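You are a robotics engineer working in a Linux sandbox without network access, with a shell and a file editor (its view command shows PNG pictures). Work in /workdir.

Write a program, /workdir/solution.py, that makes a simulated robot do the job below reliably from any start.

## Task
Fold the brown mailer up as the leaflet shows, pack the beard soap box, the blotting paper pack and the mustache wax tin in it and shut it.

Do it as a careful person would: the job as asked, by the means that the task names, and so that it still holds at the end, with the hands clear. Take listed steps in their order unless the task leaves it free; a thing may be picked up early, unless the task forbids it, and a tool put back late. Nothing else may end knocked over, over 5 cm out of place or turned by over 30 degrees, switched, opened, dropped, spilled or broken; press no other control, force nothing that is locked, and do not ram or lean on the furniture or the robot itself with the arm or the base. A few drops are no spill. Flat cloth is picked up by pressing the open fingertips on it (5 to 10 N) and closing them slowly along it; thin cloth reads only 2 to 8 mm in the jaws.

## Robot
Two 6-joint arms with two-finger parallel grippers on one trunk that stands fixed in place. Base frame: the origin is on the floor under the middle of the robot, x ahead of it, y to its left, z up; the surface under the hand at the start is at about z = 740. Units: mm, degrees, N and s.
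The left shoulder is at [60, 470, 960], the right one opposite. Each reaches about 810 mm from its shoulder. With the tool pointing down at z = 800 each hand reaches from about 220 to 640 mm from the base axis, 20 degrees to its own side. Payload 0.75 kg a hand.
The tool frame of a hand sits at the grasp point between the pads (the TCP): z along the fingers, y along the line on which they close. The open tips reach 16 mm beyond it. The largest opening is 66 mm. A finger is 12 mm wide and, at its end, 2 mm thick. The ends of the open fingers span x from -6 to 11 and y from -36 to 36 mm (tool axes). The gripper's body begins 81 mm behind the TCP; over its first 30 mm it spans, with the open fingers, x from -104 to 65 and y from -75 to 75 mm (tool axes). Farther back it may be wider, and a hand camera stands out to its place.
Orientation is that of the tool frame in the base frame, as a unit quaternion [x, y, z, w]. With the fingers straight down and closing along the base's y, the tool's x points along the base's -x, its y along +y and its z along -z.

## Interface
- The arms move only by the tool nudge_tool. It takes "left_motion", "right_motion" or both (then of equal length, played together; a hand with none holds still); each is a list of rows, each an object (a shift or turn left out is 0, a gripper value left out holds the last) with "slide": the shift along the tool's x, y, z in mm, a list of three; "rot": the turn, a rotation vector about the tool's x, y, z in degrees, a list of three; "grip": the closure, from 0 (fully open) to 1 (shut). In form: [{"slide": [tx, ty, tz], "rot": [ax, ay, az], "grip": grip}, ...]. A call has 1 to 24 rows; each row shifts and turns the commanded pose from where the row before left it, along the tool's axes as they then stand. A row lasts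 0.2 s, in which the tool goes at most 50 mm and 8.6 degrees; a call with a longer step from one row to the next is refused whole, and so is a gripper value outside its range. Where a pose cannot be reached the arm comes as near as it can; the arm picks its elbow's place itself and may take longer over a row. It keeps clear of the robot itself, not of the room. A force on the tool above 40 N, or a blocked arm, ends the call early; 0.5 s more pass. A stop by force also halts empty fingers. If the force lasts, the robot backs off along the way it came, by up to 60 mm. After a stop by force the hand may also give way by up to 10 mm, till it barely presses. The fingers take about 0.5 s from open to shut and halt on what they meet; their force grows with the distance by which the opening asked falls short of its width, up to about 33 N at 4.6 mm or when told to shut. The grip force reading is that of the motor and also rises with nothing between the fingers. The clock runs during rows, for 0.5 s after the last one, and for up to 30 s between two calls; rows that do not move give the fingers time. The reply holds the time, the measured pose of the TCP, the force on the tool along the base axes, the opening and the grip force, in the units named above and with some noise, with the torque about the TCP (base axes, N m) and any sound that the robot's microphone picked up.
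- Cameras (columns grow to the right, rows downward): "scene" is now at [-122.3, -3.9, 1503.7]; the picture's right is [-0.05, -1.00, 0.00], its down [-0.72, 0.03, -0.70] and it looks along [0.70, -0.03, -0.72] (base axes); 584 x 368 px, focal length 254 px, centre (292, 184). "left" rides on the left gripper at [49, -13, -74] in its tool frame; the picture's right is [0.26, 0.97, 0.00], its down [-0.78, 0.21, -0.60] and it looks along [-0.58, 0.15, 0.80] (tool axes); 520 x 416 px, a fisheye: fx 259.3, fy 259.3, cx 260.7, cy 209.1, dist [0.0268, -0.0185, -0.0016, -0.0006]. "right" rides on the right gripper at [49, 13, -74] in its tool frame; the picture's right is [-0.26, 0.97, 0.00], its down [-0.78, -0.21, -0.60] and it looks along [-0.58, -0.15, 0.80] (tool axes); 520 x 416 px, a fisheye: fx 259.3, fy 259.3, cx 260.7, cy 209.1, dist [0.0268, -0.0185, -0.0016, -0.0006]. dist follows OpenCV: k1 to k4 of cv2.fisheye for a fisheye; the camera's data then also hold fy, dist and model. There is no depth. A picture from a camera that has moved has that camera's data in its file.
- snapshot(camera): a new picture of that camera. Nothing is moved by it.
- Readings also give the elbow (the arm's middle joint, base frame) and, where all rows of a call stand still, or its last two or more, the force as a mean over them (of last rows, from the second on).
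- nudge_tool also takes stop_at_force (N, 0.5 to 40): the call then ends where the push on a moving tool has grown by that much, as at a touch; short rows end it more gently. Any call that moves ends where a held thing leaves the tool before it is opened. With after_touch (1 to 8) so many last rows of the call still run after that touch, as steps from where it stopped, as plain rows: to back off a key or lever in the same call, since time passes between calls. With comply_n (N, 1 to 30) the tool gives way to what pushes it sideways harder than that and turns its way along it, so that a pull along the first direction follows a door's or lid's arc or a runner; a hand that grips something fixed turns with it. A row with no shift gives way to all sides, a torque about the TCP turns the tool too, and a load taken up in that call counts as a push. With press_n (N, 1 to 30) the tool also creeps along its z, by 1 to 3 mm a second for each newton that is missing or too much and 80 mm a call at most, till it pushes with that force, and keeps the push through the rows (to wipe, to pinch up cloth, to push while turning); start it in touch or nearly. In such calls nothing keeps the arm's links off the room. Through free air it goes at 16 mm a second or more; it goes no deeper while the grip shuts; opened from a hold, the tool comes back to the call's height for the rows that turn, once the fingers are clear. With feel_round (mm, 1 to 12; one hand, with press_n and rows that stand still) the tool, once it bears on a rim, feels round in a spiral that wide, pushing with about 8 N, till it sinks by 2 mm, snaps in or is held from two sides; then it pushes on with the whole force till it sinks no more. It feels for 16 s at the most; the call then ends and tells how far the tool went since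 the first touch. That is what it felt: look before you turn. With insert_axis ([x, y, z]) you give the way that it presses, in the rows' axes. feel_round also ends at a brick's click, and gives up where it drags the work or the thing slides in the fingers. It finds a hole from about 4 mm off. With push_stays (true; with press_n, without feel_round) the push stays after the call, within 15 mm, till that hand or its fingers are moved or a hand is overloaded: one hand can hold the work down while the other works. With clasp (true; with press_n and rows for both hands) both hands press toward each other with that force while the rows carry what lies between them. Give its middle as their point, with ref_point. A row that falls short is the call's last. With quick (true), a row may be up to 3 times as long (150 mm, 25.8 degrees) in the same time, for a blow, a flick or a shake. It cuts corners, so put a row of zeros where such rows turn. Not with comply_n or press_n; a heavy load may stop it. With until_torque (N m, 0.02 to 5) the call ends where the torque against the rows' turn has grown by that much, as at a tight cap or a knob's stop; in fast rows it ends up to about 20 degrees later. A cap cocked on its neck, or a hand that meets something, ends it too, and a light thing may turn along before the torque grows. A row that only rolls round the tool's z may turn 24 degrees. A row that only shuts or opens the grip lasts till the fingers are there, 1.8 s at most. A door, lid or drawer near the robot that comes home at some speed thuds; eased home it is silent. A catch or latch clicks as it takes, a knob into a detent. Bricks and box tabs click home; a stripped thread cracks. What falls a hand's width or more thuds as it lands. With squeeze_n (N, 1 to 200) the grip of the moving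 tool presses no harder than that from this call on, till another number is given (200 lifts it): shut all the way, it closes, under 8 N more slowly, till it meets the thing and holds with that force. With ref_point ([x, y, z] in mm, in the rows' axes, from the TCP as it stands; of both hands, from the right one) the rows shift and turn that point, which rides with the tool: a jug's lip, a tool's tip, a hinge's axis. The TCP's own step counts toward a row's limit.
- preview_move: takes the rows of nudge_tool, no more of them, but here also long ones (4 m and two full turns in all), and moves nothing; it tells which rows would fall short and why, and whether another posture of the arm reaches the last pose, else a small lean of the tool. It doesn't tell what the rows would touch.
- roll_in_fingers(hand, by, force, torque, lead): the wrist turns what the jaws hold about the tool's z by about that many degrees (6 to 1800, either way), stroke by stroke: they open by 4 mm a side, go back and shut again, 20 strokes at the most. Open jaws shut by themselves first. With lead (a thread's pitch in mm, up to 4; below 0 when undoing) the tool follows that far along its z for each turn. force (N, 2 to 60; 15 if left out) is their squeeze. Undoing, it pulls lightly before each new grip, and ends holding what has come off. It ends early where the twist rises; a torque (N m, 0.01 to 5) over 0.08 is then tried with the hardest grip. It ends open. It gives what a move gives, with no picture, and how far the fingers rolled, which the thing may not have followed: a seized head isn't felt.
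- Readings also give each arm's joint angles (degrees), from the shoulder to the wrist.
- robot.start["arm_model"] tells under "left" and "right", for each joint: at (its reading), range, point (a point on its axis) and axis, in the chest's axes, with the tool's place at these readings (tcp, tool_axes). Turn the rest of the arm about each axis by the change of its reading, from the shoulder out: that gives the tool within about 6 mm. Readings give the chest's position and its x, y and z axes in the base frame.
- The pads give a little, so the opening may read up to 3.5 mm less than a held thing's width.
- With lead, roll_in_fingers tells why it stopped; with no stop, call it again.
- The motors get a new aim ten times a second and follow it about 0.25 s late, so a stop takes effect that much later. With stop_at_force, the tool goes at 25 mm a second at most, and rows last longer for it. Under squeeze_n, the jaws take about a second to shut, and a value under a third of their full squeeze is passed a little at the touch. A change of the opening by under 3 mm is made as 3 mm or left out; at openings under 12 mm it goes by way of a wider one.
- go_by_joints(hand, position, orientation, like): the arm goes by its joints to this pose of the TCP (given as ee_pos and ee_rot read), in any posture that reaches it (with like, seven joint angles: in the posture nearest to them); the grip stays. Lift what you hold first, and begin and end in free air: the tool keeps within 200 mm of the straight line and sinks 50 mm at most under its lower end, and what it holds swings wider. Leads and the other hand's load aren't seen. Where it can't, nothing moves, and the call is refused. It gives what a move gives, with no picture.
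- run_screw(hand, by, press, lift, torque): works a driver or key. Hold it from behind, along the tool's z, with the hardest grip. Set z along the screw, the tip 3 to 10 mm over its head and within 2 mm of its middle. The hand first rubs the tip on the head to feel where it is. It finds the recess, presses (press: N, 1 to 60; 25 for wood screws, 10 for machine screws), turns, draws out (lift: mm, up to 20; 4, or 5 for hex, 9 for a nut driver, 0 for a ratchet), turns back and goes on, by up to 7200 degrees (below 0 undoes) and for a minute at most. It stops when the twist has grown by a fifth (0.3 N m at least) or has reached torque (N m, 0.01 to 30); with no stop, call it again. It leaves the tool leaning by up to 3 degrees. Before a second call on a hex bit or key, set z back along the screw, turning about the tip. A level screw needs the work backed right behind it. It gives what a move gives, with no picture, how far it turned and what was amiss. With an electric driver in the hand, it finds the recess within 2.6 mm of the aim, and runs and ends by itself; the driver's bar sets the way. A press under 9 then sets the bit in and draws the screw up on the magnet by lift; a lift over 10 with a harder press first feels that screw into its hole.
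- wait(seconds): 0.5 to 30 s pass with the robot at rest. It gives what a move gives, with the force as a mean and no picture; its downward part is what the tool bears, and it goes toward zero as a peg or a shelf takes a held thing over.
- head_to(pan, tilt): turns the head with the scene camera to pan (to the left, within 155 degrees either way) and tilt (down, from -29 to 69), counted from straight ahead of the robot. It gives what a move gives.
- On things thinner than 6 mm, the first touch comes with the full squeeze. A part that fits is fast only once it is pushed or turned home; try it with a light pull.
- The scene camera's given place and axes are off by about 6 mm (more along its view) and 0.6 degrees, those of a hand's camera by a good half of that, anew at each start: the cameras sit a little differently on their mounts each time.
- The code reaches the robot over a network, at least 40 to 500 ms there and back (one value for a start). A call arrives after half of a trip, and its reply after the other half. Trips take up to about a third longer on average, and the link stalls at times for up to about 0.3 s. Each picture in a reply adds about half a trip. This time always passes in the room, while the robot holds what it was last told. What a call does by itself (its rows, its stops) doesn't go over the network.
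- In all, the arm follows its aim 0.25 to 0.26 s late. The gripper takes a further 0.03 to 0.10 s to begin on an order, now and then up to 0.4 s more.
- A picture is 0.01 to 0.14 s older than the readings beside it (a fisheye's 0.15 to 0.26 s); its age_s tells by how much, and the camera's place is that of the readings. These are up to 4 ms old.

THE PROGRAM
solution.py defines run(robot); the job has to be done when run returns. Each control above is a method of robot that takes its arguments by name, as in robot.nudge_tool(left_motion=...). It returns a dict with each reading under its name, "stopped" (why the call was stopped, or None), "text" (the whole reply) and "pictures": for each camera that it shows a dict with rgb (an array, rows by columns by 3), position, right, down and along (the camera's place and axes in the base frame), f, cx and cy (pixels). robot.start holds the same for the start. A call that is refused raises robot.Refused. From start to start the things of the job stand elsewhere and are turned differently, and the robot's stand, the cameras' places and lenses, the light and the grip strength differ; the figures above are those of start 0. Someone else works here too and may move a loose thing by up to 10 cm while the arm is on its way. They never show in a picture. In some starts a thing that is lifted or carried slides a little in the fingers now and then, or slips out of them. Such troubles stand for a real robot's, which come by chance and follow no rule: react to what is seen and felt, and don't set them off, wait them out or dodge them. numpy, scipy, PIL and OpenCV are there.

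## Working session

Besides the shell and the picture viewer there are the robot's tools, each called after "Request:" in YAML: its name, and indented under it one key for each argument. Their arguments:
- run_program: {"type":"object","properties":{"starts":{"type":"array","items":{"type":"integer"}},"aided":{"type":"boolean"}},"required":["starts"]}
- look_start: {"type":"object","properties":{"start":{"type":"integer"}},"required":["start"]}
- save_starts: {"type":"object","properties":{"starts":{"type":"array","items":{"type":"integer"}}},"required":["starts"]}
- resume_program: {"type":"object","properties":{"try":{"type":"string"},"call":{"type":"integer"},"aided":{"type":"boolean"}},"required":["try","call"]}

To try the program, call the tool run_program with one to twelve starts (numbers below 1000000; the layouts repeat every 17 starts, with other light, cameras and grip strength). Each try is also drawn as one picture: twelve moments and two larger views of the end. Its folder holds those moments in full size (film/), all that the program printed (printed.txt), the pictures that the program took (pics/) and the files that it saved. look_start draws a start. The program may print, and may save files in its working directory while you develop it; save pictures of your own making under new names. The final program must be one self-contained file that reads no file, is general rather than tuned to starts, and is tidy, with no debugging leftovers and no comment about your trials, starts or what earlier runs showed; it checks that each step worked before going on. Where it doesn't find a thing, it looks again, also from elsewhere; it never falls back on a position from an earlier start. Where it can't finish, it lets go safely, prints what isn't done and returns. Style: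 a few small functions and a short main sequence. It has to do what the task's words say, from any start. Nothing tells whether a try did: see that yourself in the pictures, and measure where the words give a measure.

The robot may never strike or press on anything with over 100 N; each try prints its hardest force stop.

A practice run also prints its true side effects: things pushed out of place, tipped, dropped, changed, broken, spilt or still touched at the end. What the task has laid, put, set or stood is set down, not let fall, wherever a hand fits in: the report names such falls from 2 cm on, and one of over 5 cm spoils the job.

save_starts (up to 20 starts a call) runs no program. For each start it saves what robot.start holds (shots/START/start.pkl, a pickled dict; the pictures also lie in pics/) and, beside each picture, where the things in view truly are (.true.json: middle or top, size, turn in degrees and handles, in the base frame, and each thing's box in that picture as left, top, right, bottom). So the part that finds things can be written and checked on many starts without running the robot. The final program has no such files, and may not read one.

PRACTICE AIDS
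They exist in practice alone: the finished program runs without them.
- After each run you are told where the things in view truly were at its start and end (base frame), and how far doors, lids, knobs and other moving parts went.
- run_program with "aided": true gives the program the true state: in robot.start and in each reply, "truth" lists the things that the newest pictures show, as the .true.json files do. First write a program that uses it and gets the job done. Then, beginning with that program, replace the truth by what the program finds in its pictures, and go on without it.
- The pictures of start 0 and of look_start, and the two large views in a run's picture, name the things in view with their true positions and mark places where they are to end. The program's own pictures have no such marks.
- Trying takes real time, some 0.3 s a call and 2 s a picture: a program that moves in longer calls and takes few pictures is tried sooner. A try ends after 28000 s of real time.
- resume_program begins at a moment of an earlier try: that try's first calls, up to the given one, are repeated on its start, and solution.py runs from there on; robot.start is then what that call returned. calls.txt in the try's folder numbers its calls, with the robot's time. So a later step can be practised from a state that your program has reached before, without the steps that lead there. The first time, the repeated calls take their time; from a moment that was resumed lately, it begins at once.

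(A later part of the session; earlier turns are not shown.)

```bash
cd /workdir; cat src/80_steps*
```

```text
# ---------------------------------------------------------------- folding

# The mailer is folded at the bench. While its lid lies flat it needs more room ahead, and so lies nearer.
BENCH, NEAR = np.array([362, 10, 0]), np.array([278, 10, 0])


def drag(rig, place):
    """Slide the blank to a place with a fingertip on each side of it."""
    belief, hands, start = rig.belief, rig.hands.values(), rig.belief.box()
    points = (-10, 125), (35, 125), (40, 75), (88, 112), (175, 105)
    for hand in hands:
        ahead = [min(apply(box, (*p, 0) * hand.mirror)[0] for box in (start, box_at(place))) > 260 for p in points]
        hand.land(points[np.argmax(ahead)], hand.squared(180, 30, 90), 9)
    paths = {hand.name: [] for hand in hands}
    for stage in np.linspace(belief.place(), place, 6)[1:]:
        for hand in hands:
            tip = apply(hand.arm.way.tool, TIP)
            shift = apply(box_at(stage) @ inv(start), tip) - tip
            paths[hand.name].append(hand.arm.way.shifted(shift, force=hand.arm.way.force + 4 * unit(shift) - 2 * UP))
    belief.x[belief.PLACE] = place
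    rig.move(paths, step=6)
    rig.move({hand.name: [hand.arm.way.shifted(0 * UP), hand.arm.way.shifted(8 * UP)] for hand in hands}, step=3)


def push(hand, holder, ways, step=8.0):
    """Take a hand through waypoints while the holding hand sets itself against the push."""
    rest = holder.arm.way
    braced = [rest.shifted(0 * UP, force=rest.force[2] * UP - 0.55 * way.force * (1, 1, 0)) for way in ways]
    hand.rig.move({hand.name: ways, holder.name: braced}, step)
    watch(hand, holder)


def force_home(hand, holder, way, limit=22.0):
    """Bear down until the fingertip is as deep as the waypoint or presses with the limit, and let the crease set."""
    want, normal = apply(way.tool, TIP), unit(way.force)
    for _ in range(12):
        push(hand, holder, [way], step=4)
        short = (want - hand.arm.tip()) @ normal
        if short < 0.7 or hand.arm.force[2] > limit:
            break
        way = way.shifted(-min(short, 2.0) * UP, force=way.force)
    hand.rig.pause(6)
    watch(hand, holder)


def pry(hand, holder, panel, edge, inward, heading, shape, strokes, slack):
    """Lift a flat panel with one upright finger against its cut edge; shape(angle) gives the hinge angles.

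    The first stroke (angle, force) holds by friction alone and leaves the edge a little up; the second gets under it.
    A finger that gets ahead of its way by more than the slack has slipped."""
    rig, edge, inward = hand.rig, np.array([*edge, 0.0]), unit([*inward, 0])
    outward = np.degrees(np.arctan2(-inward[1], -inward[0]))
    finger = np.sign(wrap(heading - outward))

    def way(point, force=0.0):
        return hand.way(point, (heading, 6, outward), OPENING, finger, force * inward)

    def stage(angle, depth, force):
        point = hand.spot(panel, edge, shape(angle))
        return way(point + (level - min(depth, point[2] / 2)) * UP - (force == 0) * 6 * inward, force)

    def stroke(low, top, force, depth):
        for part in (0.1, 2, force):
            start = stage(low, depth, part)
            push(hand, holder, [start.shifted(0 * UP, force=start.force + hand.arm.way.force[2] * UP)], 2)
            if low == 0:
                rig.press(hand.name, 4)
        angles = low + (top - low) * np.array([0.02, 0.04, 0.07, 0.11, 0.17, 0.25, 0.375, 0.5, 0.625, 0.75, 0.875, 1])
        push(hand, holder, [stage(a, depth, force if a < 30 else 0.6 * force) for a in angles], 5)
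        ahead = np.linalg.norm(hand.arm.tip() - apply(hand.arm.way.tool, TIP))
        rig.pause(3)
        return ahead

    def find_table(clearance):
        hand.go(way(edge - clearance * inward + 9 * UP))
        rig.feel(hand.name, way(edge - clearance * inward + 4 * UP), 2.0)
        return hand.tip(finger)[2] + 0.4

    hand.swing(way(edge - 5 * inward + 60 * UP))
    hand.go(way(edge - 5 * inward + 25 * UP))
    rig.belief.loosen(3, 1)
    rig.look(hand.name)
    (first, force), (second, _) = strokes
    level, height, low = find_table(5), hand.spot(panel, edge, hand.angles())[2], 0
    if height > 20:
        low = min(range(second - 4), key=lambda a: abs(hand.spot(panel, edge, shape(a))[2] - height))
        hand.go(stage(low, 10, 0))
    else:
        for more in (0, 2, 1):
            held = stroke(0, first, force + more, 0) < slack
            push(hand, holder, [stage(t * first, 0, 0) for t in (1, 0.6, 0.3)], 10)
            level = find_table(5 if held else 8)
            if held:
                break
            say('slip', more)
    if stroke(low, *strokes[1], 10) > 22:
        raise Unfinished("the edge slipped off the finger")


def lift_lid(hand, holder):
    """Pry the lid up by its wing, so that it stays half way up afterwards."""
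    def turned(angle, force):
        box = hand.rig.belief.box()
        return Way(box @ fold({"back": angle})["back"] @ inv(box) @ pried.tool, OPENING, force * pried.force)

    WATCH[:] = "back", "lid", "left wing"
    holder.hold((-10, -5), (30, 25, 78), 18)
    pry(hand, holder, "left wing", (212, 115), (-0.89, -0.46), 110,
        lambda a: {"back": a, "lid": min(8, 0.4 * a)}, ((22, 5.5), (48, 5.5)), 12)
    pried = hand.arm.way
    push(hand, holder, [turned(a, 0.7) for a in (8, 16, 24, 30)])
    hand.rig.pause(4)
    push(hand, holder, [turned(a, 0) for a in (22, 10, -2, -14)], 12)
    hand.leave((10, 45, 0), (10, 30, 60))


def fold_front(hand, holder):
    """Card springs back by a good third, so the wall is folded far over."""
    def way(angle, pushing=1):
        frame = fold({"front": angle})["front"]
        edge = hand.spot("front", (-119.4, np.interp(angle, (55, 100), (26, 42)), -1.4), {"front": angle})
        normal, down = (frame[:3, 2], frame[:3, 0]) if angle > 90 else (np.array([1, 0, 0]), -UP)
        stance = -90, np.interp(angle, (45, 100), (6, 20)), np.interp(angle, (45, 75), (180, 100))
        return hand.way(edge + 10 * down, stance, OPENING, 1, pushing * 4.5 * normal)

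    WATCH[:] = "front", "back", "left front ear"
    holder.hold((12, 3), (-90, 38, 65), 23, (0, 0, 110))
    if hand.angles()["front"] < 32:
        pry(hand, holder, "front", (-119.4, 26), (1, 0), -90, lambda a: {"front": a}, ((26, 9), (45, 9)), 10)
    else:
        start = way(30, 0).shifted(hand.along((-6, 0, 0)))
        hand.swing(start.shifted(70 * UP))
        hand.go(start)
        push(hand, holder, [way(a) for a in (35, 45)], 6)
    push(hand, holder, [way(a) for a in range(55, 146, 10)], 10)
    force_home(hand, holder, way(153))
    push(hand, holder, [way(a, 0) for a in range(140, 75, -15)], 12)
    hand.leave((-15, 10, 60))


def fold_back(hand, holder):
    """Swing the lid over with a level finger under the tuck flap, then slide down it and press on the back wall."""
    def way(angle, reach=245, pushing=1):
        angles = {"back": angle, "lid": pushing * np.interp(reach, (120, 245), (0, 7))}
        lean = min(np.interp(angle, (25, 50), (74, 80)), np.interp(reach, (170, 245), (40, 80)))
        toward = np.interp(angle, (25, 50), (14, 0)) + np.interp(reach, (105, 245), (70, 90))
        point = reach, np.interp(reach, (105, 245), (30, 60)), np.interp(reach, (170, 245), (-3.5, -10))
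        force = pushing * 200 / (reach - FLOOR_U) * fold(angles)["lid"][:3, 2]
        stance = np.interp(angle, (40, 130), (95, 160)), lean, toward
        return hand.way(hand.spot("lid", point, angles), stance, force=force)

    WATCH[:] = "back", "lid", "front", "left back ear"
    holder.hold((-10, 147), (180, 38, 90), 20, (0, 30, 60))
    start = hand.angles()["back"] - 3
    hand.swing(way(start, pushing=0).shifted(hand.along((0, 100, 10))))
    hand.go(way(start, pushing=0))
    push(hand, holder, [way(a) for a in np.linspace(start, 130, 10)[1:]], 10)
    push(hand, holder, [way(130, reach) for reach in (220, 195, 170, 140, 105)], 6)
    force_home(hand, holder, way(151, 105))
    push(hand, holder, [way(131, r, 0.3) for r in (105, 145, 195)] + [way(a, pushing=0) for a in range(125, 75, -12)], 10)
    hand.leave((0, 100, 0))


def fold_flap(hand, holder, way, behind, top):
    """Push a flap from behind round its upright crease, wait for the crease to set and let it come back."""
    start = way(-10, 0).shifted(hand.along(behind))
    hand.swing(start.shifted(hand.along((0, 85, 65))))
    hand.go(start)
    push(hand, holder, [way(a) for a in np.linspace(-10, top, 11)], 10)
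    hand.rig.pause(5)
    push(hand, holder, [way(a, 0) for a in range(135, 74, -15)], 12)
    hand.shift((0, 90, 65))


def flap_stance(angle, wall):
    stances = {"front": ((200, 55, 90), (200, 55, 77)), "back": ((-20, 55, 90), (0, 55, 103))}[wall]
    return [np.interp(angle, (60, 140), pair) for pair in zip(*stances)]


def fold_ear(hand, holder, wall):
    """The ear is pushed low down, where the push hardly bends its wall."""
    ear, end = f"left {wall} ear", np.sign(PANELS[wall][1][0])

    def way(angle, pushing=1):
        angles = {wall: 87, ear: angle}
        point = hand.spot(ear, (75 * end, 131, -3 - 3 * abs(np.cos(np.radians(angle)))), angles)
        return hand.way(point, flap_stance(angle, wall), force=pushing * 1.8 * fold(angles)[ear][:3, 2])

    WATCH[:] = f"{hand.name} {wall} ear", wall
    fold_flap(hand, holder, way, (36 * end, -10, 0), 150)


def fold_ears(hand, holder):
    holder.clamp()
    for wall in "back", "front":
        if hand.angles()[f"left {wall} ear"] < 70:
            fold_ear(hand, holder, wall)
    hand.leave((0, 5, 20))


# The side walls are worked on at this u, clear of the lid.
SIDE_U = -8


def rolling(hand, outer, curl, reach, pushing=1):
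    """A fingertip on the inner wall, so far from its crease; the other finger comes up to the outer wall."""
    top = np.interp(curl, (25, 50, 135), (4, 16, 98))
    angles = {"left outer": outer, "left top": top, "left inner": curl - top}
    point = hand.spot("left inner", (SIDE_U, 163.1 + reach, -2), angles)
    lean, gap = np.interp(curl, (135, 155), (10, 0)), np.interp(curl, (135, 155), (OPENING, 50))
    force = np.interp(curl, (20, 35), (0.4, 1)) * 150 / (reach + 5) * fold(angles)["left inner"][:3, 2]
    force[1] = min(force[1], np.interp(curl, (60, 100), (0, -1.5)))
    return hand.way(point, (0, lean, 90), gap, 1, pushing * force)


def raise_side(hand, holder):
    def prying(angle):
        outer, curl = np.interp(angle, (0, 28, 70), (0, 5, 35)), np.interp(angle, (0, 28, 70), (0, 28, 42))
        return {"left outer": outer, "left top": 0.3 * curl, "left inner": 0.7 * curl}

    def raising(outer):
        edge = hand.spot("left inner", (SIDE_U, 225.3, -1.4), {"left outer": outer, "left top": 10, "left inner": 28})
        return hand.way(edge - 12 * UP, (0, 6, 90), np.interp(outer, (40, 80), (OPENING, 25)), -1, (0, -2, 0))

    WATCH[:] = [f"{hand.name} {n}" for n in ("outer", "top", "inner", "front ear", "back ear")] + ["front", "back"]
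    holder.clamp(20)
    pry(hand, holder, "left inner", (SIDE_U, 225.3), (0, -1), 0, prying, ((22, 9), (70, 9)), 20)
    push(hand, holder, [raising(a) for a in (45, 58, 70, 80, 90)])
    hand.rig.pause(3)
    push(hand, holder, [hand.arm.way.shifted(hand.along(v)) for v in ((0, 20, 10), (0, 90, 30), (0, 150, 30))], 15)
    hand.leave((0, 0, 30))


def square_back(hand, holder):
    """Push the back wall nearly upright by the lid's wing.

    Leaning more, its ears stand too high for the side walls; leaning less, the wings are in their way."""
    lid = hand.angles()["lid"]
    ways = [hand.way(hand.spot("lid", (182, 122, -6), {"back": a, "lid": lid}), (180, 55, 85)) for a in (65, 74, 81, 85.5)]
    hand.swing(ways[0].shifted(hand.along((0, 70, 50))))
    for way in ways:
        hand.go(way, step=6)
        hand.rig.settle(hand.name, 1.2)
        watch(hand, holder)
    hand.go(ways[0])
    hand.shift((0, 70, 50))


def roll_side(hand, holder):
    """Roll the inner wall over the ears, pushing close to the creases first so that the wall's top bends too."""
    start = rolling(hand, 45, 15, 50, 0)
    ways = [rolling(hand, a, 22, 50) for a in (50, 70, 90)] + [rolling(hand, 90, 25, 11)]
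    ways += [rolling(hand, 90, c, np.interp(c, (105, 156), (11, 58))) for c in (45, 60, 80, 100, 115, 130, 140, 148, 156)]
    hand.swing(start.shifted(hand.along((0, 40, 50))))
    hand.go(start.shifted(hand.along((0, 30, 0))), start.shifted(hand.along((0, 15, 0))))
    hand.rig.settle(hand.name, 2.0)
    for way in ways:
        push(hand, holder, [way])


def latch_side(hand, holder):
    """Squeeze the rolled wall together and draw the inner wall down until both its tabs have clicked."""
    rig, clicks, first = hand.rig, hand.rig.clicks, hand.arm.way
    for higher in (0, 20, 10, 25):
        if higher:
            push(hand, holder, [first.shifted(hand.along((0, 3, higher)), 24)], 12)
        rig.grip(hand.name, 0)
        watch(hand, holder)
        for _ in range(4):
            if hand.arm.gap > 12:
                push(hand, holder, [hand.arm.way.shifted(3 * UP)] * 3)
        top = hand.tip()[2]
        for force in range(8, 40, 4):
            hand.go(hand.arm.way.shifted(0 * UP, force=-force * UP))
            if hand.tip()[2] < top - 3 or hand.arm.force[2] > 29:
                break
        watch(hand, holder)
        hand.shift((0, 0, hand.tip()[2] - top))
        rig.grip(hand.name, 24)
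        watch(hand, holder)
        if rig.clicks >= clicks + 2:
            break
    hand.leave((0, 0, 100))


def fold_side(hand, holder):
    WATCH[:] = [f"{hand.name} {n}" for n in ("outer", "top", "inner", "front ear", "back ear")] + ["front", "back"]
    if hand.angles()["left top"] + hand.angles()["left inner"] > 70:
        raise Unfinished("the wall has sprung back curled")
    holder.clamp(20)
    square_back(hand, holder)
    mark(hand.rig, 'squared ' + hand.name, '')
    roll_side(hand, holder)
    mark(hand.rig, 'rolled ' + hand.name, '')
    latch_side(hand, holder)


def seat_side(hand):
    """Bear on the top of a side wall until its tabs are home."""
    WATCH[:] = [f"{hand.name} {n}" for n in ("outer", "top", "inner", "front ear", "back ear")] + ["front", "back"]
    rig, way = hand.rig, hand.way(np.array([-28, 86, 72]), (-90, 3, 90), 14)
    hand.swing(way.shifted(50 * UP))
    hand.go(way.shifted(4 * UP))
    rig.settle(hand.name)
    rig.feel(hand.name, way, 3.0)
    for force in (12, 20, 30):
        rig.press(hand.name, force)
        watch(hand, hand)
    rig.pause(3)
    hand.leave((0, 0, 10), (0, 0, 50))


# ---------------------------------------------------------------- shutting

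def lead_tuck(hand, holder, hinge, far, back):
    """Take the tuck flap by its corner, turn a hinge far over, wait for the crease to set and bring it back."""
    def way(angle, gap, out=0.0):
        moved = box @ fold({**now, hinge: angle})["tuck"] @ inv(box @ fold(upright)["tuck"])
        return Way(moved @ grasp.tool @ pose(None, (0, 0, -out)), gap)

    WATCH[:] = "back", "lid", "tuck"
    holder.hold_ridge()
    rig, box, now, upright = hand.rig, hand.rig.belief.box(), hand.angles(), {"back": 90}
    grasp = hand.way(hand.spot("tuck", (252, 52, 0), upright), (-90, 60, 90))
    hand.swing(way(now[hinge], 40, 60))
    hand.go(way(now[hinge], 40))
    rig.settle(hand.name, 1.5)
    rig.grip(hand.name, 4)
    watch(hand, holder)
    push(hand, holder, [way(a, 4) for a in np.linspace(now[hinge], far, 9)[1:]], 10)
    rig.pause(5)
    push(hand, holder, [way(a, 4) for a in np.linspace(far, back, 4)[1:]], 10)
    rig.grip(hand.name, 30)
    hand.leave((0, 55, 30))


def fold_wing(hand, holder):
    def way(angle, pushing=1):
        angles = {"back": 89, "lid": pushing * np.interp(angle, (0, 30, 90, 150), (0, 7, 0, -4)), "left wing": angle}
        point = hand.spot("left wing", (168, 125, -3 - 3 * abs(np.cos(np.radians(angle)))), angles)
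        return hand.way(point, flap_stance(angle, "back"), force=pushing * 3 * fold(angles)["left wing"][:3, 2])

    WATCH[:] = "back", "lid", "tuck", hand.name + " wing"
    holder.clamp(20, 20, 10)
    fold_flap(hand, holder, way, (15, 0, 0), 152)
    hand.leave((0, 5, 10))


def shut_lid(hand, holder):
    """One fingertip on the tuck flap and one on the lid bring the lid down with the flap inside the front wall.

    The holding hand makes way for the lid once the flap is in."""
    def both(lid, tuck, on_lid, on_tuck, forward, down):
        angles = {"back": 89.5, "lid": lid, "tuck": tuck}
        rear = hand.spot("lid", (229 - on_lid, 30, -1.4), angles)
        front = hand.spot("tuck", (229 + on_tuck, 30, -1.4), angles)
        u, _, z = rear - front
        tilt = np.degrees(np.arctan2(z, u))
        stance = -90, np.hypot(tilt, 22), np.degrees(np.arctan2(22, -tilt))
        return hand.way((rear + front) / 2, stance, np.hypot(u, z), force=(forward, 0, -down))

    def one(panel, reach, lid, tuck, down):
        point = hand.spot(panel, (reach, 30, -1.4), {"back": 89.5, "lid": lid, "tuck": tuck})
        return hand.way(point, (-90, 22, 90), OPENING, 1 if panel == "tuck" else -1, (0, 0, -down))

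    WATCH[:] = "back", "lid", "tuck", "left wing", "right wing", "front"
    holder.hold_ridge()
    ways = [one("tuck", 271, 0, tuck, down) for tuck, down in ((55, 0), (80, 2), (100, 3))]
    ways += [both(*stage) for stage in ((3, 116, 20, 42, 0, 3), (15, 116, 27, 41, -1, 4), (30, 118, 35, 39, 0, 5),
                                        (45, 120, 42, 37, 1, 6), (55, 120, 47, 35, 2, 6), (63, 118, 50, 31, 2, 6),
                                        (72, 111, 54, 24, 2, 6))]
    ways += [one("lid", 175, lid, 90, down) for lid, down in ((76, 5), (83, 6), (90, 8), (91, 14))]
    hand.swing(ways[0].shifted(30 * UP))
    for way in ways[:9]:
        push(hand, holder, [way], 6)
    holder.leave((0, 0, 6), (0, 30, 15), (0, 15, 40))
    for way in ways[9:]:
        hand.go(way, step=6)
        watch(hand, holder)
    hand.leave((0, 0, 10), (0, 0, 60))
```

View /workdir/runs/074_start138/film.png

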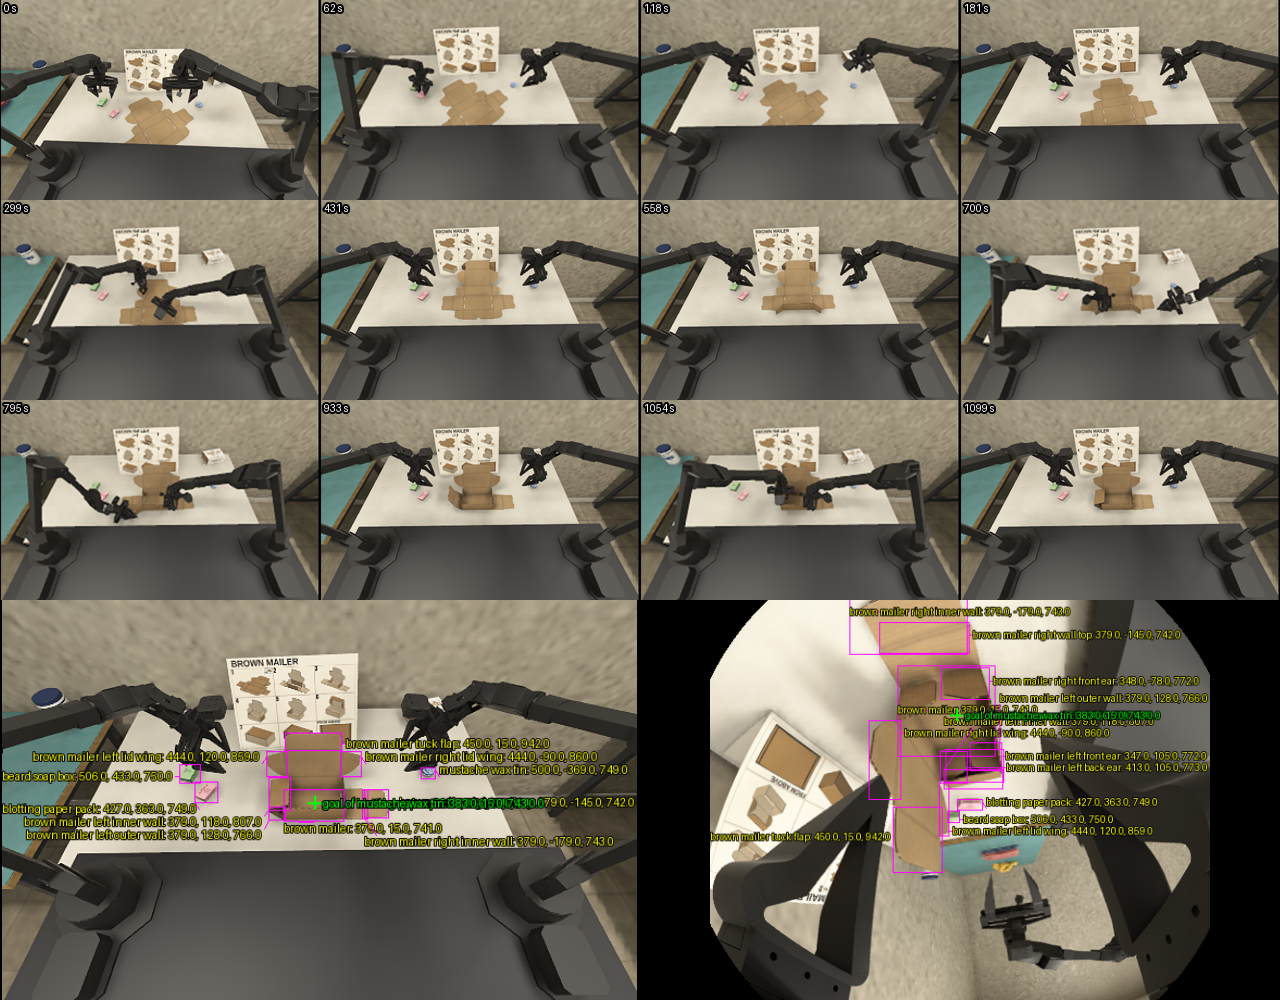

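```bash
cd /workdir; cat dev/sheet.py; cat dev/replay.py; cat dev/build2.py; ls runs/074_start138/pics | tail -80 | tr '\n' ' '; cat src/88_main.py
```

```text
"""sheet.py RUN START FROM TO [camera]: the program's pictures between two calls, cropped and enlarged"""
import sys,glob,os,json,numpy as np
from PIL import Image,ImageDraw
d=glob.glob(f'/workdir/runs/{int(sys.argv[1]):03d}_start{sys.argv[2]}')[0]
fs=sorted((int(os.path.basename(f).split('_')[0]),f) for f in glob.glob(d+'/pics/*.png'))
fs=[(n,f) for n,f in fs if int(sys.argv[3])<=n<=int(sys.argv[4]) and (len(sys.argv)<6 or any(c in f.split('/')[-1] for c in sys.argv[5].split(',')))]
W,H=400,320; cols=min(4,len(fs)); rows=-(-len(fs)//cols); S=Image.new('RGB',(W*cols,H*rows))
for k,(n,f) in enumerate(fs):
    im=Image.open(f).convert('RGB')
    if 'scene' in f.split('/')[-1]: im=im.crop((292-75,184-75,292+75,184+45))
    im=im.resize((W,H),Image.LANCZOS); ImageDraw.Draw(im).text((3,3),os.path.basename(f),fill='yellow'); S.paste(im,(k%cols*W,k//cols*H))
S.save('/workdir/dev/sheet.png')
"""replay.py RUN START: run the program of a try on its saved pictures with ideal arms; keeps the belief after each step"""
import sys,glob,os,json,pickle,numpy as np
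from PIL import Image
d=glob.glob(f'/workdir/runs/{int(sys.argv[1]):03d}_start{sys.argv[2]}')[0]
exec(open(d+'/solution.py').read())
fs=sorted((int(os.path.basename(f).split('_')[0]),f) for f in glob.glob(d+'/pics/*.png'))[3:]
snaps=[int(l.split()[0]) for l in open(d+'/calls.txt') if 'snapshot' in l]; assert len(snaps)==len(fs),(len(snaps),len(fs))
used=[0]; states=[]
class Robot:
    class Refused(Exception): pass
    def __init__(s):
        s.start={'stopped':None,'text':''}
        for h in SIDE:
            t=home(h).tool; s.start.update({h+'_ee_rot':Rotation.from_matrix(t[:3,:3]).as_quat(),h+'_ee_pos':t[:3,3],h+'_finger_gap':66.,h+'_ft_force':[0,0,0]})
    def head_to(s,**k): return s.start
    def snapshot(s,camera):
        f=fs[used[0]][1]; assert camera in os.path.basename(f),(camera,f); used[0]+=1
        return {'pictures':{camera:{**json.load(open(f[:-3]+'json')),'rgb':np.array(Image.open(f).convert('RGB'))}}}
def _move(s,paths,step=0):
    for h,w in paths.items(): a=s.arms[h]; a.way=w[-1]; a.q=s.belief.joints(h,a.way.tool); a.gap=a.way.gap
def _grip(s,h,gap):
    a=s.arms[h]; a.way=a.way.shifted(0*UP,gap); a.gap=max(gap,3); return a.gap
Rig.move=_move; Rig.grip=_grip; Rig.take=lambda s,r:None
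Rig.jump=lambda s,h,t:_move(s,{h:[Way(t,s.arms[h].way.gap)]}); Rig.feel=lambda s,h,way,*a,**k:_move(s,{h:[way]})
Rig.press=Rig.settle=Rig.pause=lambda *a,**k:None
check_hold=lambda *a:None
def latch_side(hand,holder): hand.rig.clicks+=2; hand.leave()
_attempt=attempt
def attempt(rig,aim,*a):
    r=_attempt(rig,aim,*a); B=rig.belief
    states.append(dict(aim=aim,call=snaps[used[0]-1],x=B.x.copy(),cov=B.cov.copy(),locked=dict(B.locked),clicks=rig.clicks))
    print(aim,snaps[used[0]-1],B.place().round(1),{k:round(v) for k,v in B.angles().items() if k in('lid','tuck','left wing','right wing','back')},flush=True)
    pickle.dump(states,open(d+'/states.pkl','wb')); return r
run(Robot())
"""build2.py exp.py run start call: as build.py, from the belief that replay.py kept"""
import sys,glob,pickle
s=''.join(open(f).read() for f in sorted(glob.glob('/workdir/src/[0-8]*.py')))
s+=open('/workdir/dev/rec.py').read()+'\n'+open(sys.argv[1]).read()
d=glob.glob(f'/workdir/runs/{int(sys.argv[2]):03d}_start{sys.argv[3]}')[0]
c=[c for c in pickle.load(open(d+'/states.pkl','rb')) if c['call']==int(sys.argv[4])][0]
st=pickle.dumps(dict(x=c['x'],cov=c['cov'],locked=c['locked'],arms={},hands={},extra={'clicks':c['clicks']}))
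s+=f'\nSTATE={st!r}\nRESUME={c["aim"]!r}\n'; print(d,c['aim'])
compile(s,'solution.py','exec'); open('/workdir/solution.py','w').write(s)
357_left.json 357_left.png 358_right.json 358_right.png 376_scene.json 376_scene.png 377_left.json 377_left.png 381_left.json 381_left.png 447_scene.json 447_scene.png 448_left.json 448_left.png 449_right.json 449_right.png 462_scene.json 462_scene.png 463_left.json 463_left.png 496_scene.json 496_scene.png 497_left.json 497_left.png 498_right.json 498_right.png 508_scene.json 508_scene.png 509_right.json 509_right.png 537_scene.json 537_scene.png 538_left.json 538_left.png 539_right.json 539_right.png 545_scene.json 545_scene.png 546_left.json 546_left.png 573_scene.json 573_scene.png 574_left.json 574_left.png 575_right.json 575_right.png 583_scene.json 583_scene.png 584_left.json 584_left.png 587_left.json 587_left.png 633_scene.json 633_scene.png 634_left.json 634_left.png 635_right.json 635_right.png 642_scene.json 642_scene.png 643_left.json 643_left.png 734_scene.json 734_scene.png 735_left.json 735_left.png 736_right.json 736_right.png 737_scene.json 737_scene.png 738_left.json 738_left.png 739_right.json 739_right.png 740_scene.json 740_scene.png 741_left.json 741_left.png 742_right.json 742_right.png # ---------------------------------------------------------------- the job

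@contextmanager
def reporting(rig, aim):
    """Tell of a trouble and go on."""
    try:
        yield
    except (Unfinished, rig.robot.Refused) as trouble:
        print(f"{aim}: {trouble}")


def withdraw(rig):
    """Set down what is carried. Then both hands let go and stand back, the one that holds the mailer last."""
    carrier, rig.carrying = rig.carrying, None
    if carrier and rig.arms[carrier].gap > 10:
        with reporting(rig, "set down"):
            rig.feel(carrier, rig.arms[carrier].way, 3.0, reach=110, step=3)
    for hand in sorted(rig.hands.values(), key=lambda hand: hand.way_out is not None):
        for _ in range(3):
            if hand.busy:
                with reporting(rig, "stand back"):
                    hand.leave()


def attempt(rig, aim, step, goal=None):
    """Do a step, stand back and look. Returns whether the mailer is seen clearly."""
    with reporting(rig, aim):
        step()
    withdraw(rig)
    clear = np.mean(survey(rig, goal)) > GOOD_FIT
    mark(rig, aim, '')
    return clear


def achieve(rig, aim, step, done, goal=None, tries=3, remedy=None):
    """Try a step until it shows to be done. The goal tells which hinges it moves, and to about where."""
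    if skip(rig, aim): return
    for count in range(tries):
        if count and remedy:
            remedy()
        if attempt(rig, aim, step, goal) and done():
            return
    raise Unfinished(f"could not {aim}")


def folded(rig, least, *hinges):
    return lambda: all(rig.belief.angles()[name] > least for name in hinges)


def bring_to(rig, place):
    achieve(rig, f"bring the blank to {place[0]:.0f}", lambda: drag(rig, place), lambda: rig.belief.near(place, 12, 5), tries=4)


def make_room(rig):
    """Bring the blank a little farther ahead, in case the table ends too close to its front edge for a finger."""
    bring_to(rig, BENCH + (np.clip(rig.belief.place()[0] + 12 - BENCH[0], 5, 25), 0, 0))


def fold_up(rig):
    left, right = rig.hands.values()
    bring_to(rig, NEAR)
    achieve(rig, "lift the lid", lambda: lift_lid(left, right), folded(rig, 25, "back"), {"back": 34, "lid": 2}, 5)
    bring_to(rig, BENCH + (8, 0, 0))
    achieve(rig, "raise the front wall", lambda: fold_front(left, right), folded(rig, 80, "front"),
            {"front": 92, "left front ear": -35, "right front ear": -35}, 5, lambda: make_room(rig))
    if not rig.belief.near(BENCH, 15, 6):
        bring_to(rig, BENCH)
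    achieve(rig, "raise the back wall", lambda: fold_back(left, right), folded(rig, 80, "back"),
            {"back": 95, "lid": 2, "front": 84, "left back ear": -30, "right back ear": -30})
    for hand, holder in ((right, left), (left, right)):
        ears = f"{hand.name} front ear", f"{hand.name} back ear"
        achieve(rig, f"fold in the {hand.name} ears", lambda: fold_ears(hand, holder), folded(rig, 65, *ears),
                {"front": 89, "back": 87, **dict.fromkeys(ears, 90)})
    for hand, holder in ((left, right), (right, left)):
        outer, top, inner, *ears = (f"{hand.name} {part}" for part in ("outer", "top", "inner", "front ear", "back ear"))
        achieve(rig, f"raise the {hand.name} wall", lambda: raise_side(hand, holder), folded(rig, 30, outer),
                {outer: 44, top: 10, inner: 10})
        achieve(rig, f"roll the {hand.name} wall", lambda: fold_side(hand, holder), folded(rig, 76, outer),
                {"front": 90, "back": 87, outer: 90, top: 85, inner: 92})
        rig.belief.expect(dict.fromkeys((outer, top, inner, *ears), 90), 1)
        achieve(rig, f"seat the {hand.name} wall", lambda: seat_side(hand), lambda: rig.clicks >= (2 if hand is left else 4))
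        rig.belief.locked.update(dict.fromkeys(("front", "back", outer, *ears), 89.5))


def fill(rig):
    order = list(SIZE)
    for count, name in enumerate(order, 1):
        achieve(rig, f"pack the {name}", lambda: pack(rig, name, order[count:]),
                lambda: place_inside(rig, name) is not None, tries=10)
        if rig.pictures: arrange(rig, order[:count])


def open_again(rig):
    """Stand the lid up again if its flap has missed the opening."""
    if 15 < rig.belief.angles()["lid"] < 65:
        achieve(rig, "open the lid again", lambda: lead_tuck(*rig.hands.values(), "lid", -35, 0),
                lambda: rig.belief.angles()["lid"] < 15, {"lid": 0, "tuck": 60})


def shut(rig):
    """The tuck flap is left a little open, so that it bears on the front wall and holds the lid shut."""
    left, right = rig.hands.values()
    achieve(rig, "fold the tuck flap", lambda: lead_tuck(left, right, "tuck", 120, 70), folded(rig, 50, "tuck"),
            {"tuck": 66, "lid": 2})
    for hand, holder in ((left, right), (right, left)):
        wing = f"{hand.name} wing"
        achieve(rig, f"fold the {wing}", lambda: fold_wing(hand, holder), folded(rig, 85, wing), {wing: 95, "lid": 0})
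    achieve(rig, "shut the lid", lambda: shut_lid(left, right), folded(rig, 85, "lid"), {"lid": 90, "tuck": 89},
            remedy=lambda: open_again(rig))


def get_ready(rig):
    if not skip(rig, 'cal'):
        calibrate(rig)
        for hand in SIDE:
            rig.swing(hand, post(hand))
        mark(rig, 'cal')
    achieve(rig, "clear the bench", lambda: clear_bench(rig), lambda: not in_the_way(rig)[0], tries=8)


STAGES = [("make room for the work", get_ready), ("fold the mailer up", fold_up), ("pack it", fill), ("shut it", shut)]


def run(robot):
    rig = Rig(robot)
    for count, (_, stage) in enumerate(STAGES):
        try:
            stage(rig)
        except (Unfinished, robot.Refused) as trouble:
            withdraw(rig)
            print(f"Stopped ({trouble}). Not done:", ", ".join(aim for aim, _ in STAGES[count:]))
            return
    print("The mailer is folded, packed and shut.")
```

```bash
cd /workdir; python3 dev/sheet.py 74 138 633 737; cat dev/full.py; cat dev/rec.py; (time python3 dev/replay.py 74 138) 2>&1 | tail -30
```

```text
VERBOSE=False
import pickle as _pk, traceback as _tb
np.set_printoptions(precision=1,suppress=True,linewidth=170)
class Rec:
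    def __init__(s,robot):
        s._r=robot; s.start=robot.start; s.Refused=robot.Refused; s.log=[]; s.n=0; s.truth={}; s._add('start',{},robot.start)
    def _add(s,m,kw,r):
        d={k:v for k,v in r.items() if k not in('pictures',)}
        d['pictures']={}
        for c,p in r.get('pictures',{}).items():
            d['pictures'][c]={k:v for k,v in p.items() if k!='rgb'}
            d['pictures'][c]['png']=cv2.imencode('.png',p['rgb'])[1].tobytes()
        s.log.append((m,kw,d)); s.last=r
        for t in r.get('truth') or []: TRUTH[t['name']]=t
    def note(s,tag,**kw): s.log.append(('note',dict(tag=tag,call=s.n,**kw),{}))
    def __getattr__(s,m):
        f=getattr(s._r,m)
        def g(**kw):
            r=f(**kw); s.n+=1; s._add(m,kw,r)
            for l in r.get('text','').split('\n'):
                if 'click' in l or 'thud' in l or 'sound' in l or 'crack' in l: say('SOUND',l[:120])
            return r
        return g
REC=[None]
def note(tag,**kw): REC[0].note(tag,**kw)
_upd=Belief.update
def _update(s,name,picture,*a,**k):
    x0,c0=s.x.copy(),s.cov.copy(); r=_upd(s,name,picture,*a,**k); note('fit',name=name,x0=x0,cov0=c0,x=s.x.copy(),share=r,args=a,edges=s.edges); return r
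Belief.update=_update
_mv=Rig.move
def _move(s,paths,*a,**k):
    try: _mv(s,paths,*a,**k)
    finally:
        for h in paths:
            A=s.arms[h]; note('moved',h=h,want=A.way.tool,tool=A.tool(),q=A.q.copy(),qd=s.belief.joints(h,A.way.tool),qc=inverse(h,A.command),heading=A.heading.copy(),trim=A.trim.copy(),force=A.way.force,ft=s.reply[h+'_ft_force'],box=s.belief.box())
Rig.move=_move
def say(*a): note('say',text=' '.join(str(x) for x in a))
def short(n): return n[13:].replace('lid wing','wing').replace('wall top','top').replace(' wall','').replace(' flap','')
def truth(rig,cam='scene',tag=''):
    R=REC[0]; T=[]
    for c in cam.split():
        t=rig.robot.snapshot(camera=c).get('truth') or []; T+=t.get('things',t) if isinstance(t,dict) else t
    d={short(t['name']):t['now'] for t in T if 'now' in t}; b=[(*t['centre'],wrap(t['yaw']+90),t['tilt']) for t in T if t['name']=='brown mailer'][:1]
    bel=rig.belief.angles(); sh=lambda k:k.replace('left ','L').replace('right ','R').replace(' ear','E')
    note('state',label=tag,angles={**bel,**d},box=pose(rz(b[0][3]),np.add(b[0][:3],(0,0,.4))) if b else rig.belief.box(),**{h:(a.tool(),a.gap) for h,a in rig.arms.items()})
    say('T',tag,' '.join(f'{sh(k)} {d[k]:.0f}'+(f'({bel[k]:.0f})' if abs(bel[k]-d[k])>2.5 and SHOW_BELIEF else '') for k in HINGES if k in d and (abs(d[k])>1.5 or SHOW_BELIEF and abs(bel[k])>3)),'| box',*[f'{v:.0f}' for v in (b[0] if b else ())],'bel',rig.belief.x[Belief.BOX][[0,1,5]],'F',*[np.round(a.force).astype(int) for a in rig.arms.values()]); return d
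SHOW_BELIEF=False
def where(rig,h,finger=0,tag=''):
    A=rig.arms[h]; B=inv(rig.belief.box())
    say(tag,h,'tip',apply(B,A.tip(finger)),'want',apply(B@A.way.tool,TIP+(0,finger*A.way.gap/2,0)),'gap',A.gap,'F',rig.reply[h+'_ft_force'],[l for l in rig.reply['text'].split('\n') if 'sound' in l or 'hear' in l])
def checkpoint(rig,name):
    import base64
    st=dict(x=rig.belief.x,cov=rig.belief.cov,arms={h:{k:(v.__dict__ if k=='way' else v) for k,v in a.__dict__.items() if k!='belief'} for h,a in rig.arms.items()},extra={k:v for k,v in rig.__dict__.items() if k not in('robot','belief','arms','reply','seen')})
    note('checkpoint',name=name,state=_pk.dumps(st))
def restore(rig):
    st=_pk.loads(STATE); rig.belief.x,rig.belief.cov=st['x'],st['cov']; rig.__dict__.update(st['extra']); rig.reply=rig.robot.start
    for h,d in st['arms'].items():
        w=d.pop('way'); rig.arms[h].__dict__.update(d); rig.arms[h].way=Way(w['tool'],w['gap'],w['force'])
def run(robot):
    REC[0]=r=Rec(robot)
    try: main(r)
    except Exception as e: say('ERR',[f'{f.name}:{f.lineno}' for f in _tb.extract_tb(e.__traceback__)][1:],repr(e)[:200])
    finally: _pk.dump(r.log,open('log.pkl','wb'))
def now(rig,*names):
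    t=rig.robot.last.get('truth') or []; d={short(x['name']):x['now'] for x in t if 'now' in x}; return [d.get(n) for n in names]
def watch(hand,holder):
    w=hand.arm.way; B=inv(hand.rig.belief.box()); want=apply(B@w.tool,TIP)*hand.mirror
    say(*['-' if a is None else f'{a:.0f}' for a in now(hand.rig,*WATCH)],'| want',want.round().astype(int),'off',hand.tip()-want,'gap',round(hand.arm.gap),'F',(hand.arm.force*hand.mirror).round().astype(int),holder.arm.force.round().astype(int))
def true_things(rig): return {t['name']:t for t in (rig.robot.last.get('truth') or []) if t['name'] in SIZE}
def report(rig,camera,name,thing):
    t=true_things(rig).get(name)
    if thing is None: say('see',camera,name[:5],None)
    elif t and VERBOSE: say('see',camera,name[:5],'err',thing.place[:2]-t['centre'][:2],round((thing.heading-t['yaw']+90)%180-90)*(name!=TIN),'miss',round(thing.miss,1),'!'*(thing.size!=SIZE[name]))
def things(rig):
    b=[t for t in rig.robot.last.get('truth') or [] if t['name']=='brown mailer']; B=inv(pose(rz(b[0]['yaw']+90),b[0]['centre']) if b else rig.belief.box())
    say('things',*[f"{n[:5]} {apply(B,t['centre']).round()} yaw {(t['yaw']+np.degrees(np.arctan2(B[1,0],B[0,0]))+90)%180-90:.0f} tilt {t['tilt']}" for n,t in true_things(rig).items()])
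VERBOSE=True

# ---- context 7
WATCH=[]
def print(*a): say('PRINT',*a)
_skipping=[None]
def skip(rig,aim):
    if _skipping[0] is None: _skipping[0]=RESUME is not None
    if _skipping[0]:
        if aim==RESUME: _skipping[0]=False
        return True
    if aim==globals().get('STOP'): raise KeyError('stop')
    return False
TRUTH={}
def mark(rig,label,cam='scene'):
    if cam: rig.robot.snapshot(camera=cam)
    for t in rig.robot.last.get('truth') or []: TRUTH[t['name']]=t
    d={short(n):t['now'] for n,t in TRUTH.items() if 'now' in t}; b=TRUTH.get('brown mailer'); bel=rig.belief.angles()
    box=pose(rz(b['yaw']+90),np.add(b['centre'],(0,0,.4))) if b else rig.belief.box()
    note('state',label=label,angles={**bel,**d},belief=bel,place=rig.belief.place(),box=box,clicks=rig.clicks,things={n:TRUTH[n] for n in SIZE if n in TRUTH},**{h:(a.tool(),a.gap) for h,a in rig.arms.items()})
    say('T',label); checkpoint(rig,label)
def checkpoint(rig,name):
    st=dict(locked=rig.belief.locked,x=rig.belief.x,cov=rig.belief.cov,arms={h:{k:(v.__dict__ if k=="way" else v) for k,v in a.__dict__.items() if k!="belief"} for h,a in rig.arms.items()},
      hands={h:dict(busy=a.busy,way_out=a.way_out) for h,a in rig.hands.items()},extra={k:v for k,v in rig.__dict__.items() if k not in('robot','belief','arms','reply','seen','hands','pictures','close_looks')})
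    note('checkpoint',name=name,state=_pk.dumps(st))
_restore=restore
def restore(rig):
    _restore(rig); rig.belief.locked=_pk.loads(STATE).get("locked",{})
    for h,d in _pk.loads(STATE).get('hands',{}).items(): rig.hands[h].__dict__.update(d)
_survey=survey
def survey(rig,goal=None):
    B=rig.belief; x,cov,prior=B.x.copy(),B.cov.copy(),B.angles(); n0=len(rig.robot.log)
    shares=_survey(rig,goal); names=list(rig.pictures); fresh={}
    for m,kw,r in rig.robot.log[n0:]:
        for t in r.get('truth') or []: fresh[t['name']]=t
    TRUTH.update(fresh); b=fresh.get('brown mailer'); true=np.array([*b['centre'][:2],wrap(b['yaw']+90)]) if b else None
    d={short(n):t['now'] for n,t in TRUTH.items() if 'now' in t}
    if b and not hasattr(rig,'bias'): rig.bias=B.place()-true
    note('survey',angles=d,prior=prior,true=true,things={n:TRUTH[n] for n in SIZE if n in TRUTH},x=x,cov=cov,names=names,goal=goal or {},post=B.angles(),shares=shares,err=B.place()-true-rig.bias if b else None)
    say('shares',*np.round(shares,2),'err',B.place()-true-rig.bias if b else '',*[f'{k} {d[k]:.0f}({B.angles()[k]:.0f})' for k in d if abs(d[k]-B.angles()[k])>5])
    return shares
def main(robot):
    rig=Rig(robot)
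    if STATE: restore(rig)
    for _,stage in STAGES: stage(rig)
clear the bench 104 [298.2  24.9  37. ] {'back': 0, 'lid': 0, 'tuck': 0, 'left wing': 0, 'right wing': 0}
bring the blank to 278 150 [289.4   6.6  11.2] {'back': 0, 'lid': 0, 'tuck': 0, 'left wing': 0, 'right wing': 0}
bring the blank to 278 185 [281.    9.8   1.3] {'back': 0, 'lid': 0, 'tuck': 0, 'left wing': 0, 'right wing': 0}
lift the lid 283 [278.   10.1   2.8] {'back': 35, 'lid': 1, 'tuck': 0, 'left wing': 0, 'right wing': 0}
bring the blank to 370 319 [370.8   9.2   0.8] {'back': 33, 'lid': 0, 'tuck': 0, 'left wing': 0, 'right wing': 0}
raise the front wall 406 [371.5   8.4   0.6] {'back': 32, 'lid': 0, 'tuck': 0, 'left wing': 0, 'right wing': 0}
raise the back wall 453 [369.9   9.9   1.6] {'back': 94, 'lid': -2, 'tuck': 0, 'left wing': 0, 'right wing': 0}
fold in the right ears 492 [368.1  13.    1.4] {'back': 78, 'lid': 1, 'tuck': 0, 'left wing': 0, 'right wing': 0}
fold in the left ears 527 [370.6  13.4   0.8] {'back': 80, 'lid': 1, 'tuck': 0, 'left wing': 0, 'right wing': 0}
raise the left wall 586 [3.735e+02 1.300e+01 2.000e-01] {'back': 80, 'lid': 1, 'tuck': 0, 'left wing': 0, 'right wing': 0}
roll the left wall 685 [3.747e+02 1.450e+01 1.000e-01] {'back': 86, 'lid': 0, 'tuck': 0, 'left wing': 0, 'right wing': 0}
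roll the left wall: the wall has sprung back curled
roll the left wall 688 [3.743e+02 1.440e+01 2.000e-01] {'back': 85, 'lid': 1, 'tuck': 0, 'left wing': 0, 'right wing': 0}
roll the left wall: the wall has sprung back curled
roll the left wall 691 [3.746e+02 1.450e+01 1.000e-01] {'back': 86, 'lid': 0, 'tuck': 0, 'left wing': 0, 'right wing': 0}
Stopped (could not roll the left wall). Not done: fold the mailer up, pack it, shut it

real	0m46.915s
user	1m0.248s
sys	0m0.260s
```

View /workdir/dev/sheet.png

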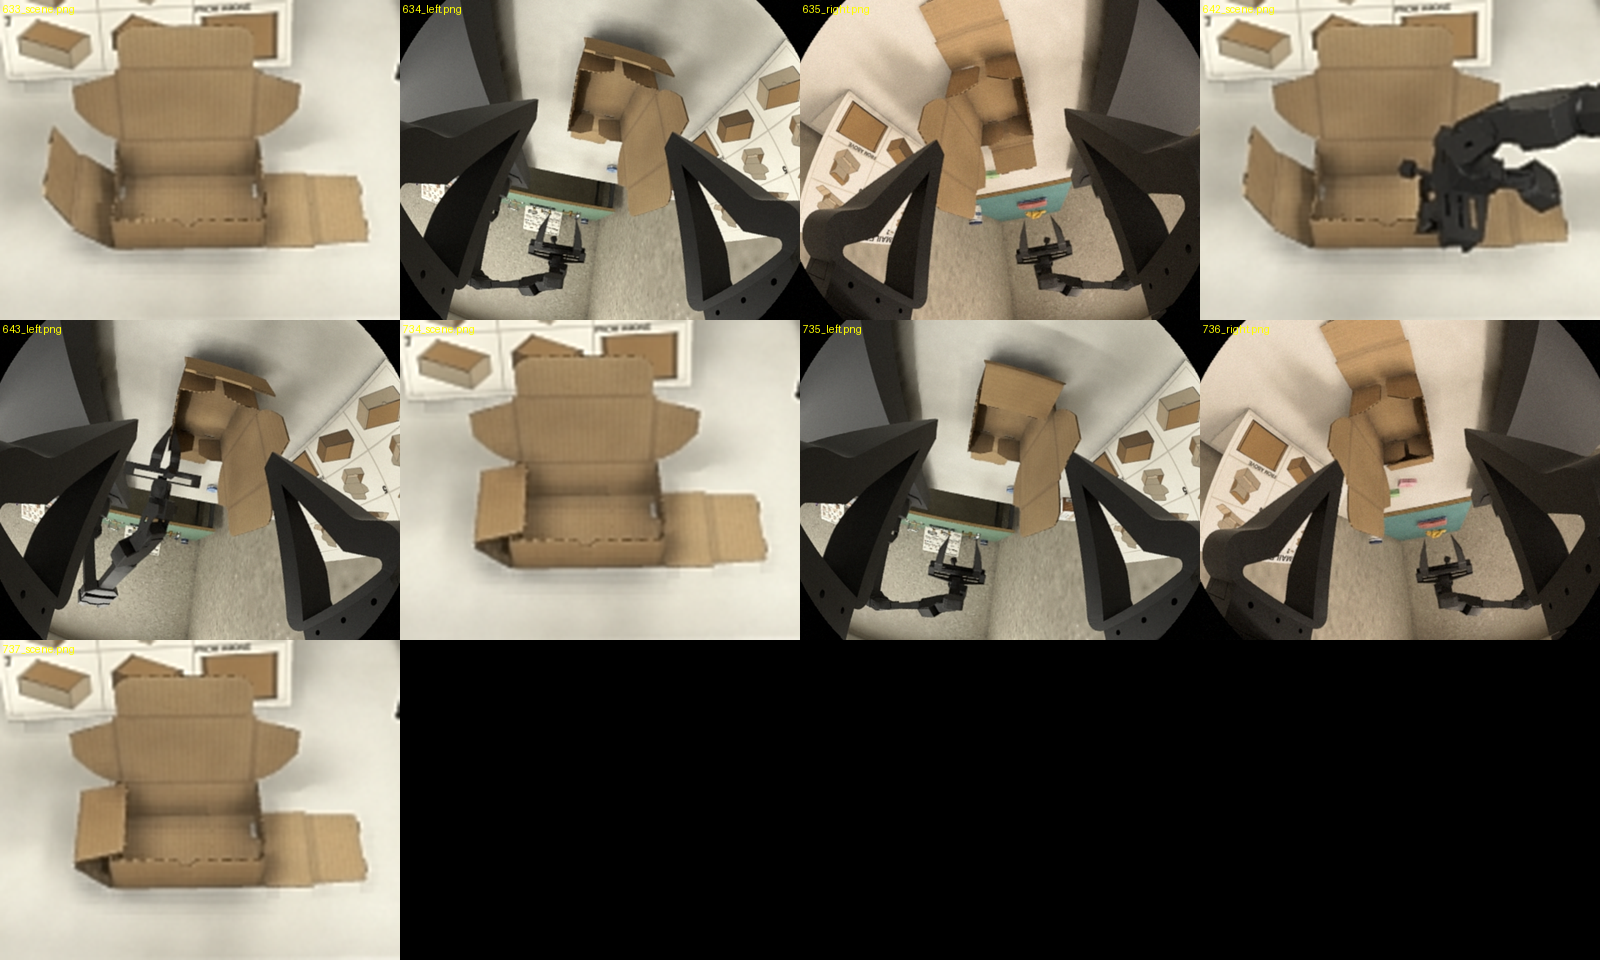

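```bash
cd /workdir; cat dev/build.py; cat dev/seg; echo "STOP='raise the right wall'" > /tmp/stop.py; cat dev/full.py /tmp/stop.py > dev/full_stop.py; python3 dev/build2.py dev/full_stop.py 74 138 586
```

```text
"""build.py exp.py [run start checkpoint]: make solution.py for an experiment; prints what resume_program needs"""
import sys,glob,pickle
s=''.join(open(f).read() for f in sorted(glob.glob('/workdir/src/[0-8]*.py')))
s+=open('/workdir/dev/rec.py').read()+'\n'+open(sys.argv[1]).read()
if len(sys.argv)>2:
    d=glob.glob(f'/workdir/runs/{int(sys.argv[2]):03d}_start{sys.argv[3]}')[0]
    L=pickle.load(open(d+'/log.pkl','rb')); c=[kw for m,kw,r in L if m=='note' and kw['tag']=='checkpoint' and kw['name']==sys.argv[4]][int(sys.argv[5]) if len(sys.argv)>5 else -1]
    total=sum(m not in('note','start') for m,_,_ in L); lines=open(d+'/calls.txt').read().strip().split('\n'); last=int(lines[-1].split()[0])
    s+=f'\nSTATE={c["state"]!r}\nRESUME={sys.argv[4]!r}\n'; print('resume',d,'call',c['call']+last-total)
else: s+='\nSTATE=None\nRESUME=None\n'
compile(s,'solution.py','exec'); open('/workdir/solution.py','w').write(s)
#!/bin/bash
# seg RUN START 'from label' 'to label'
/workdir/dev/ss $1 $2 | awk -v a="T $3" -v b="T $4" 'index($0,a){f=1} f{print} index($0,b){if(f&&n++>=0&&!index($0,a))exit}' | cut -c1-170
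/workdir/runs/074_start138 raise the left wall
```

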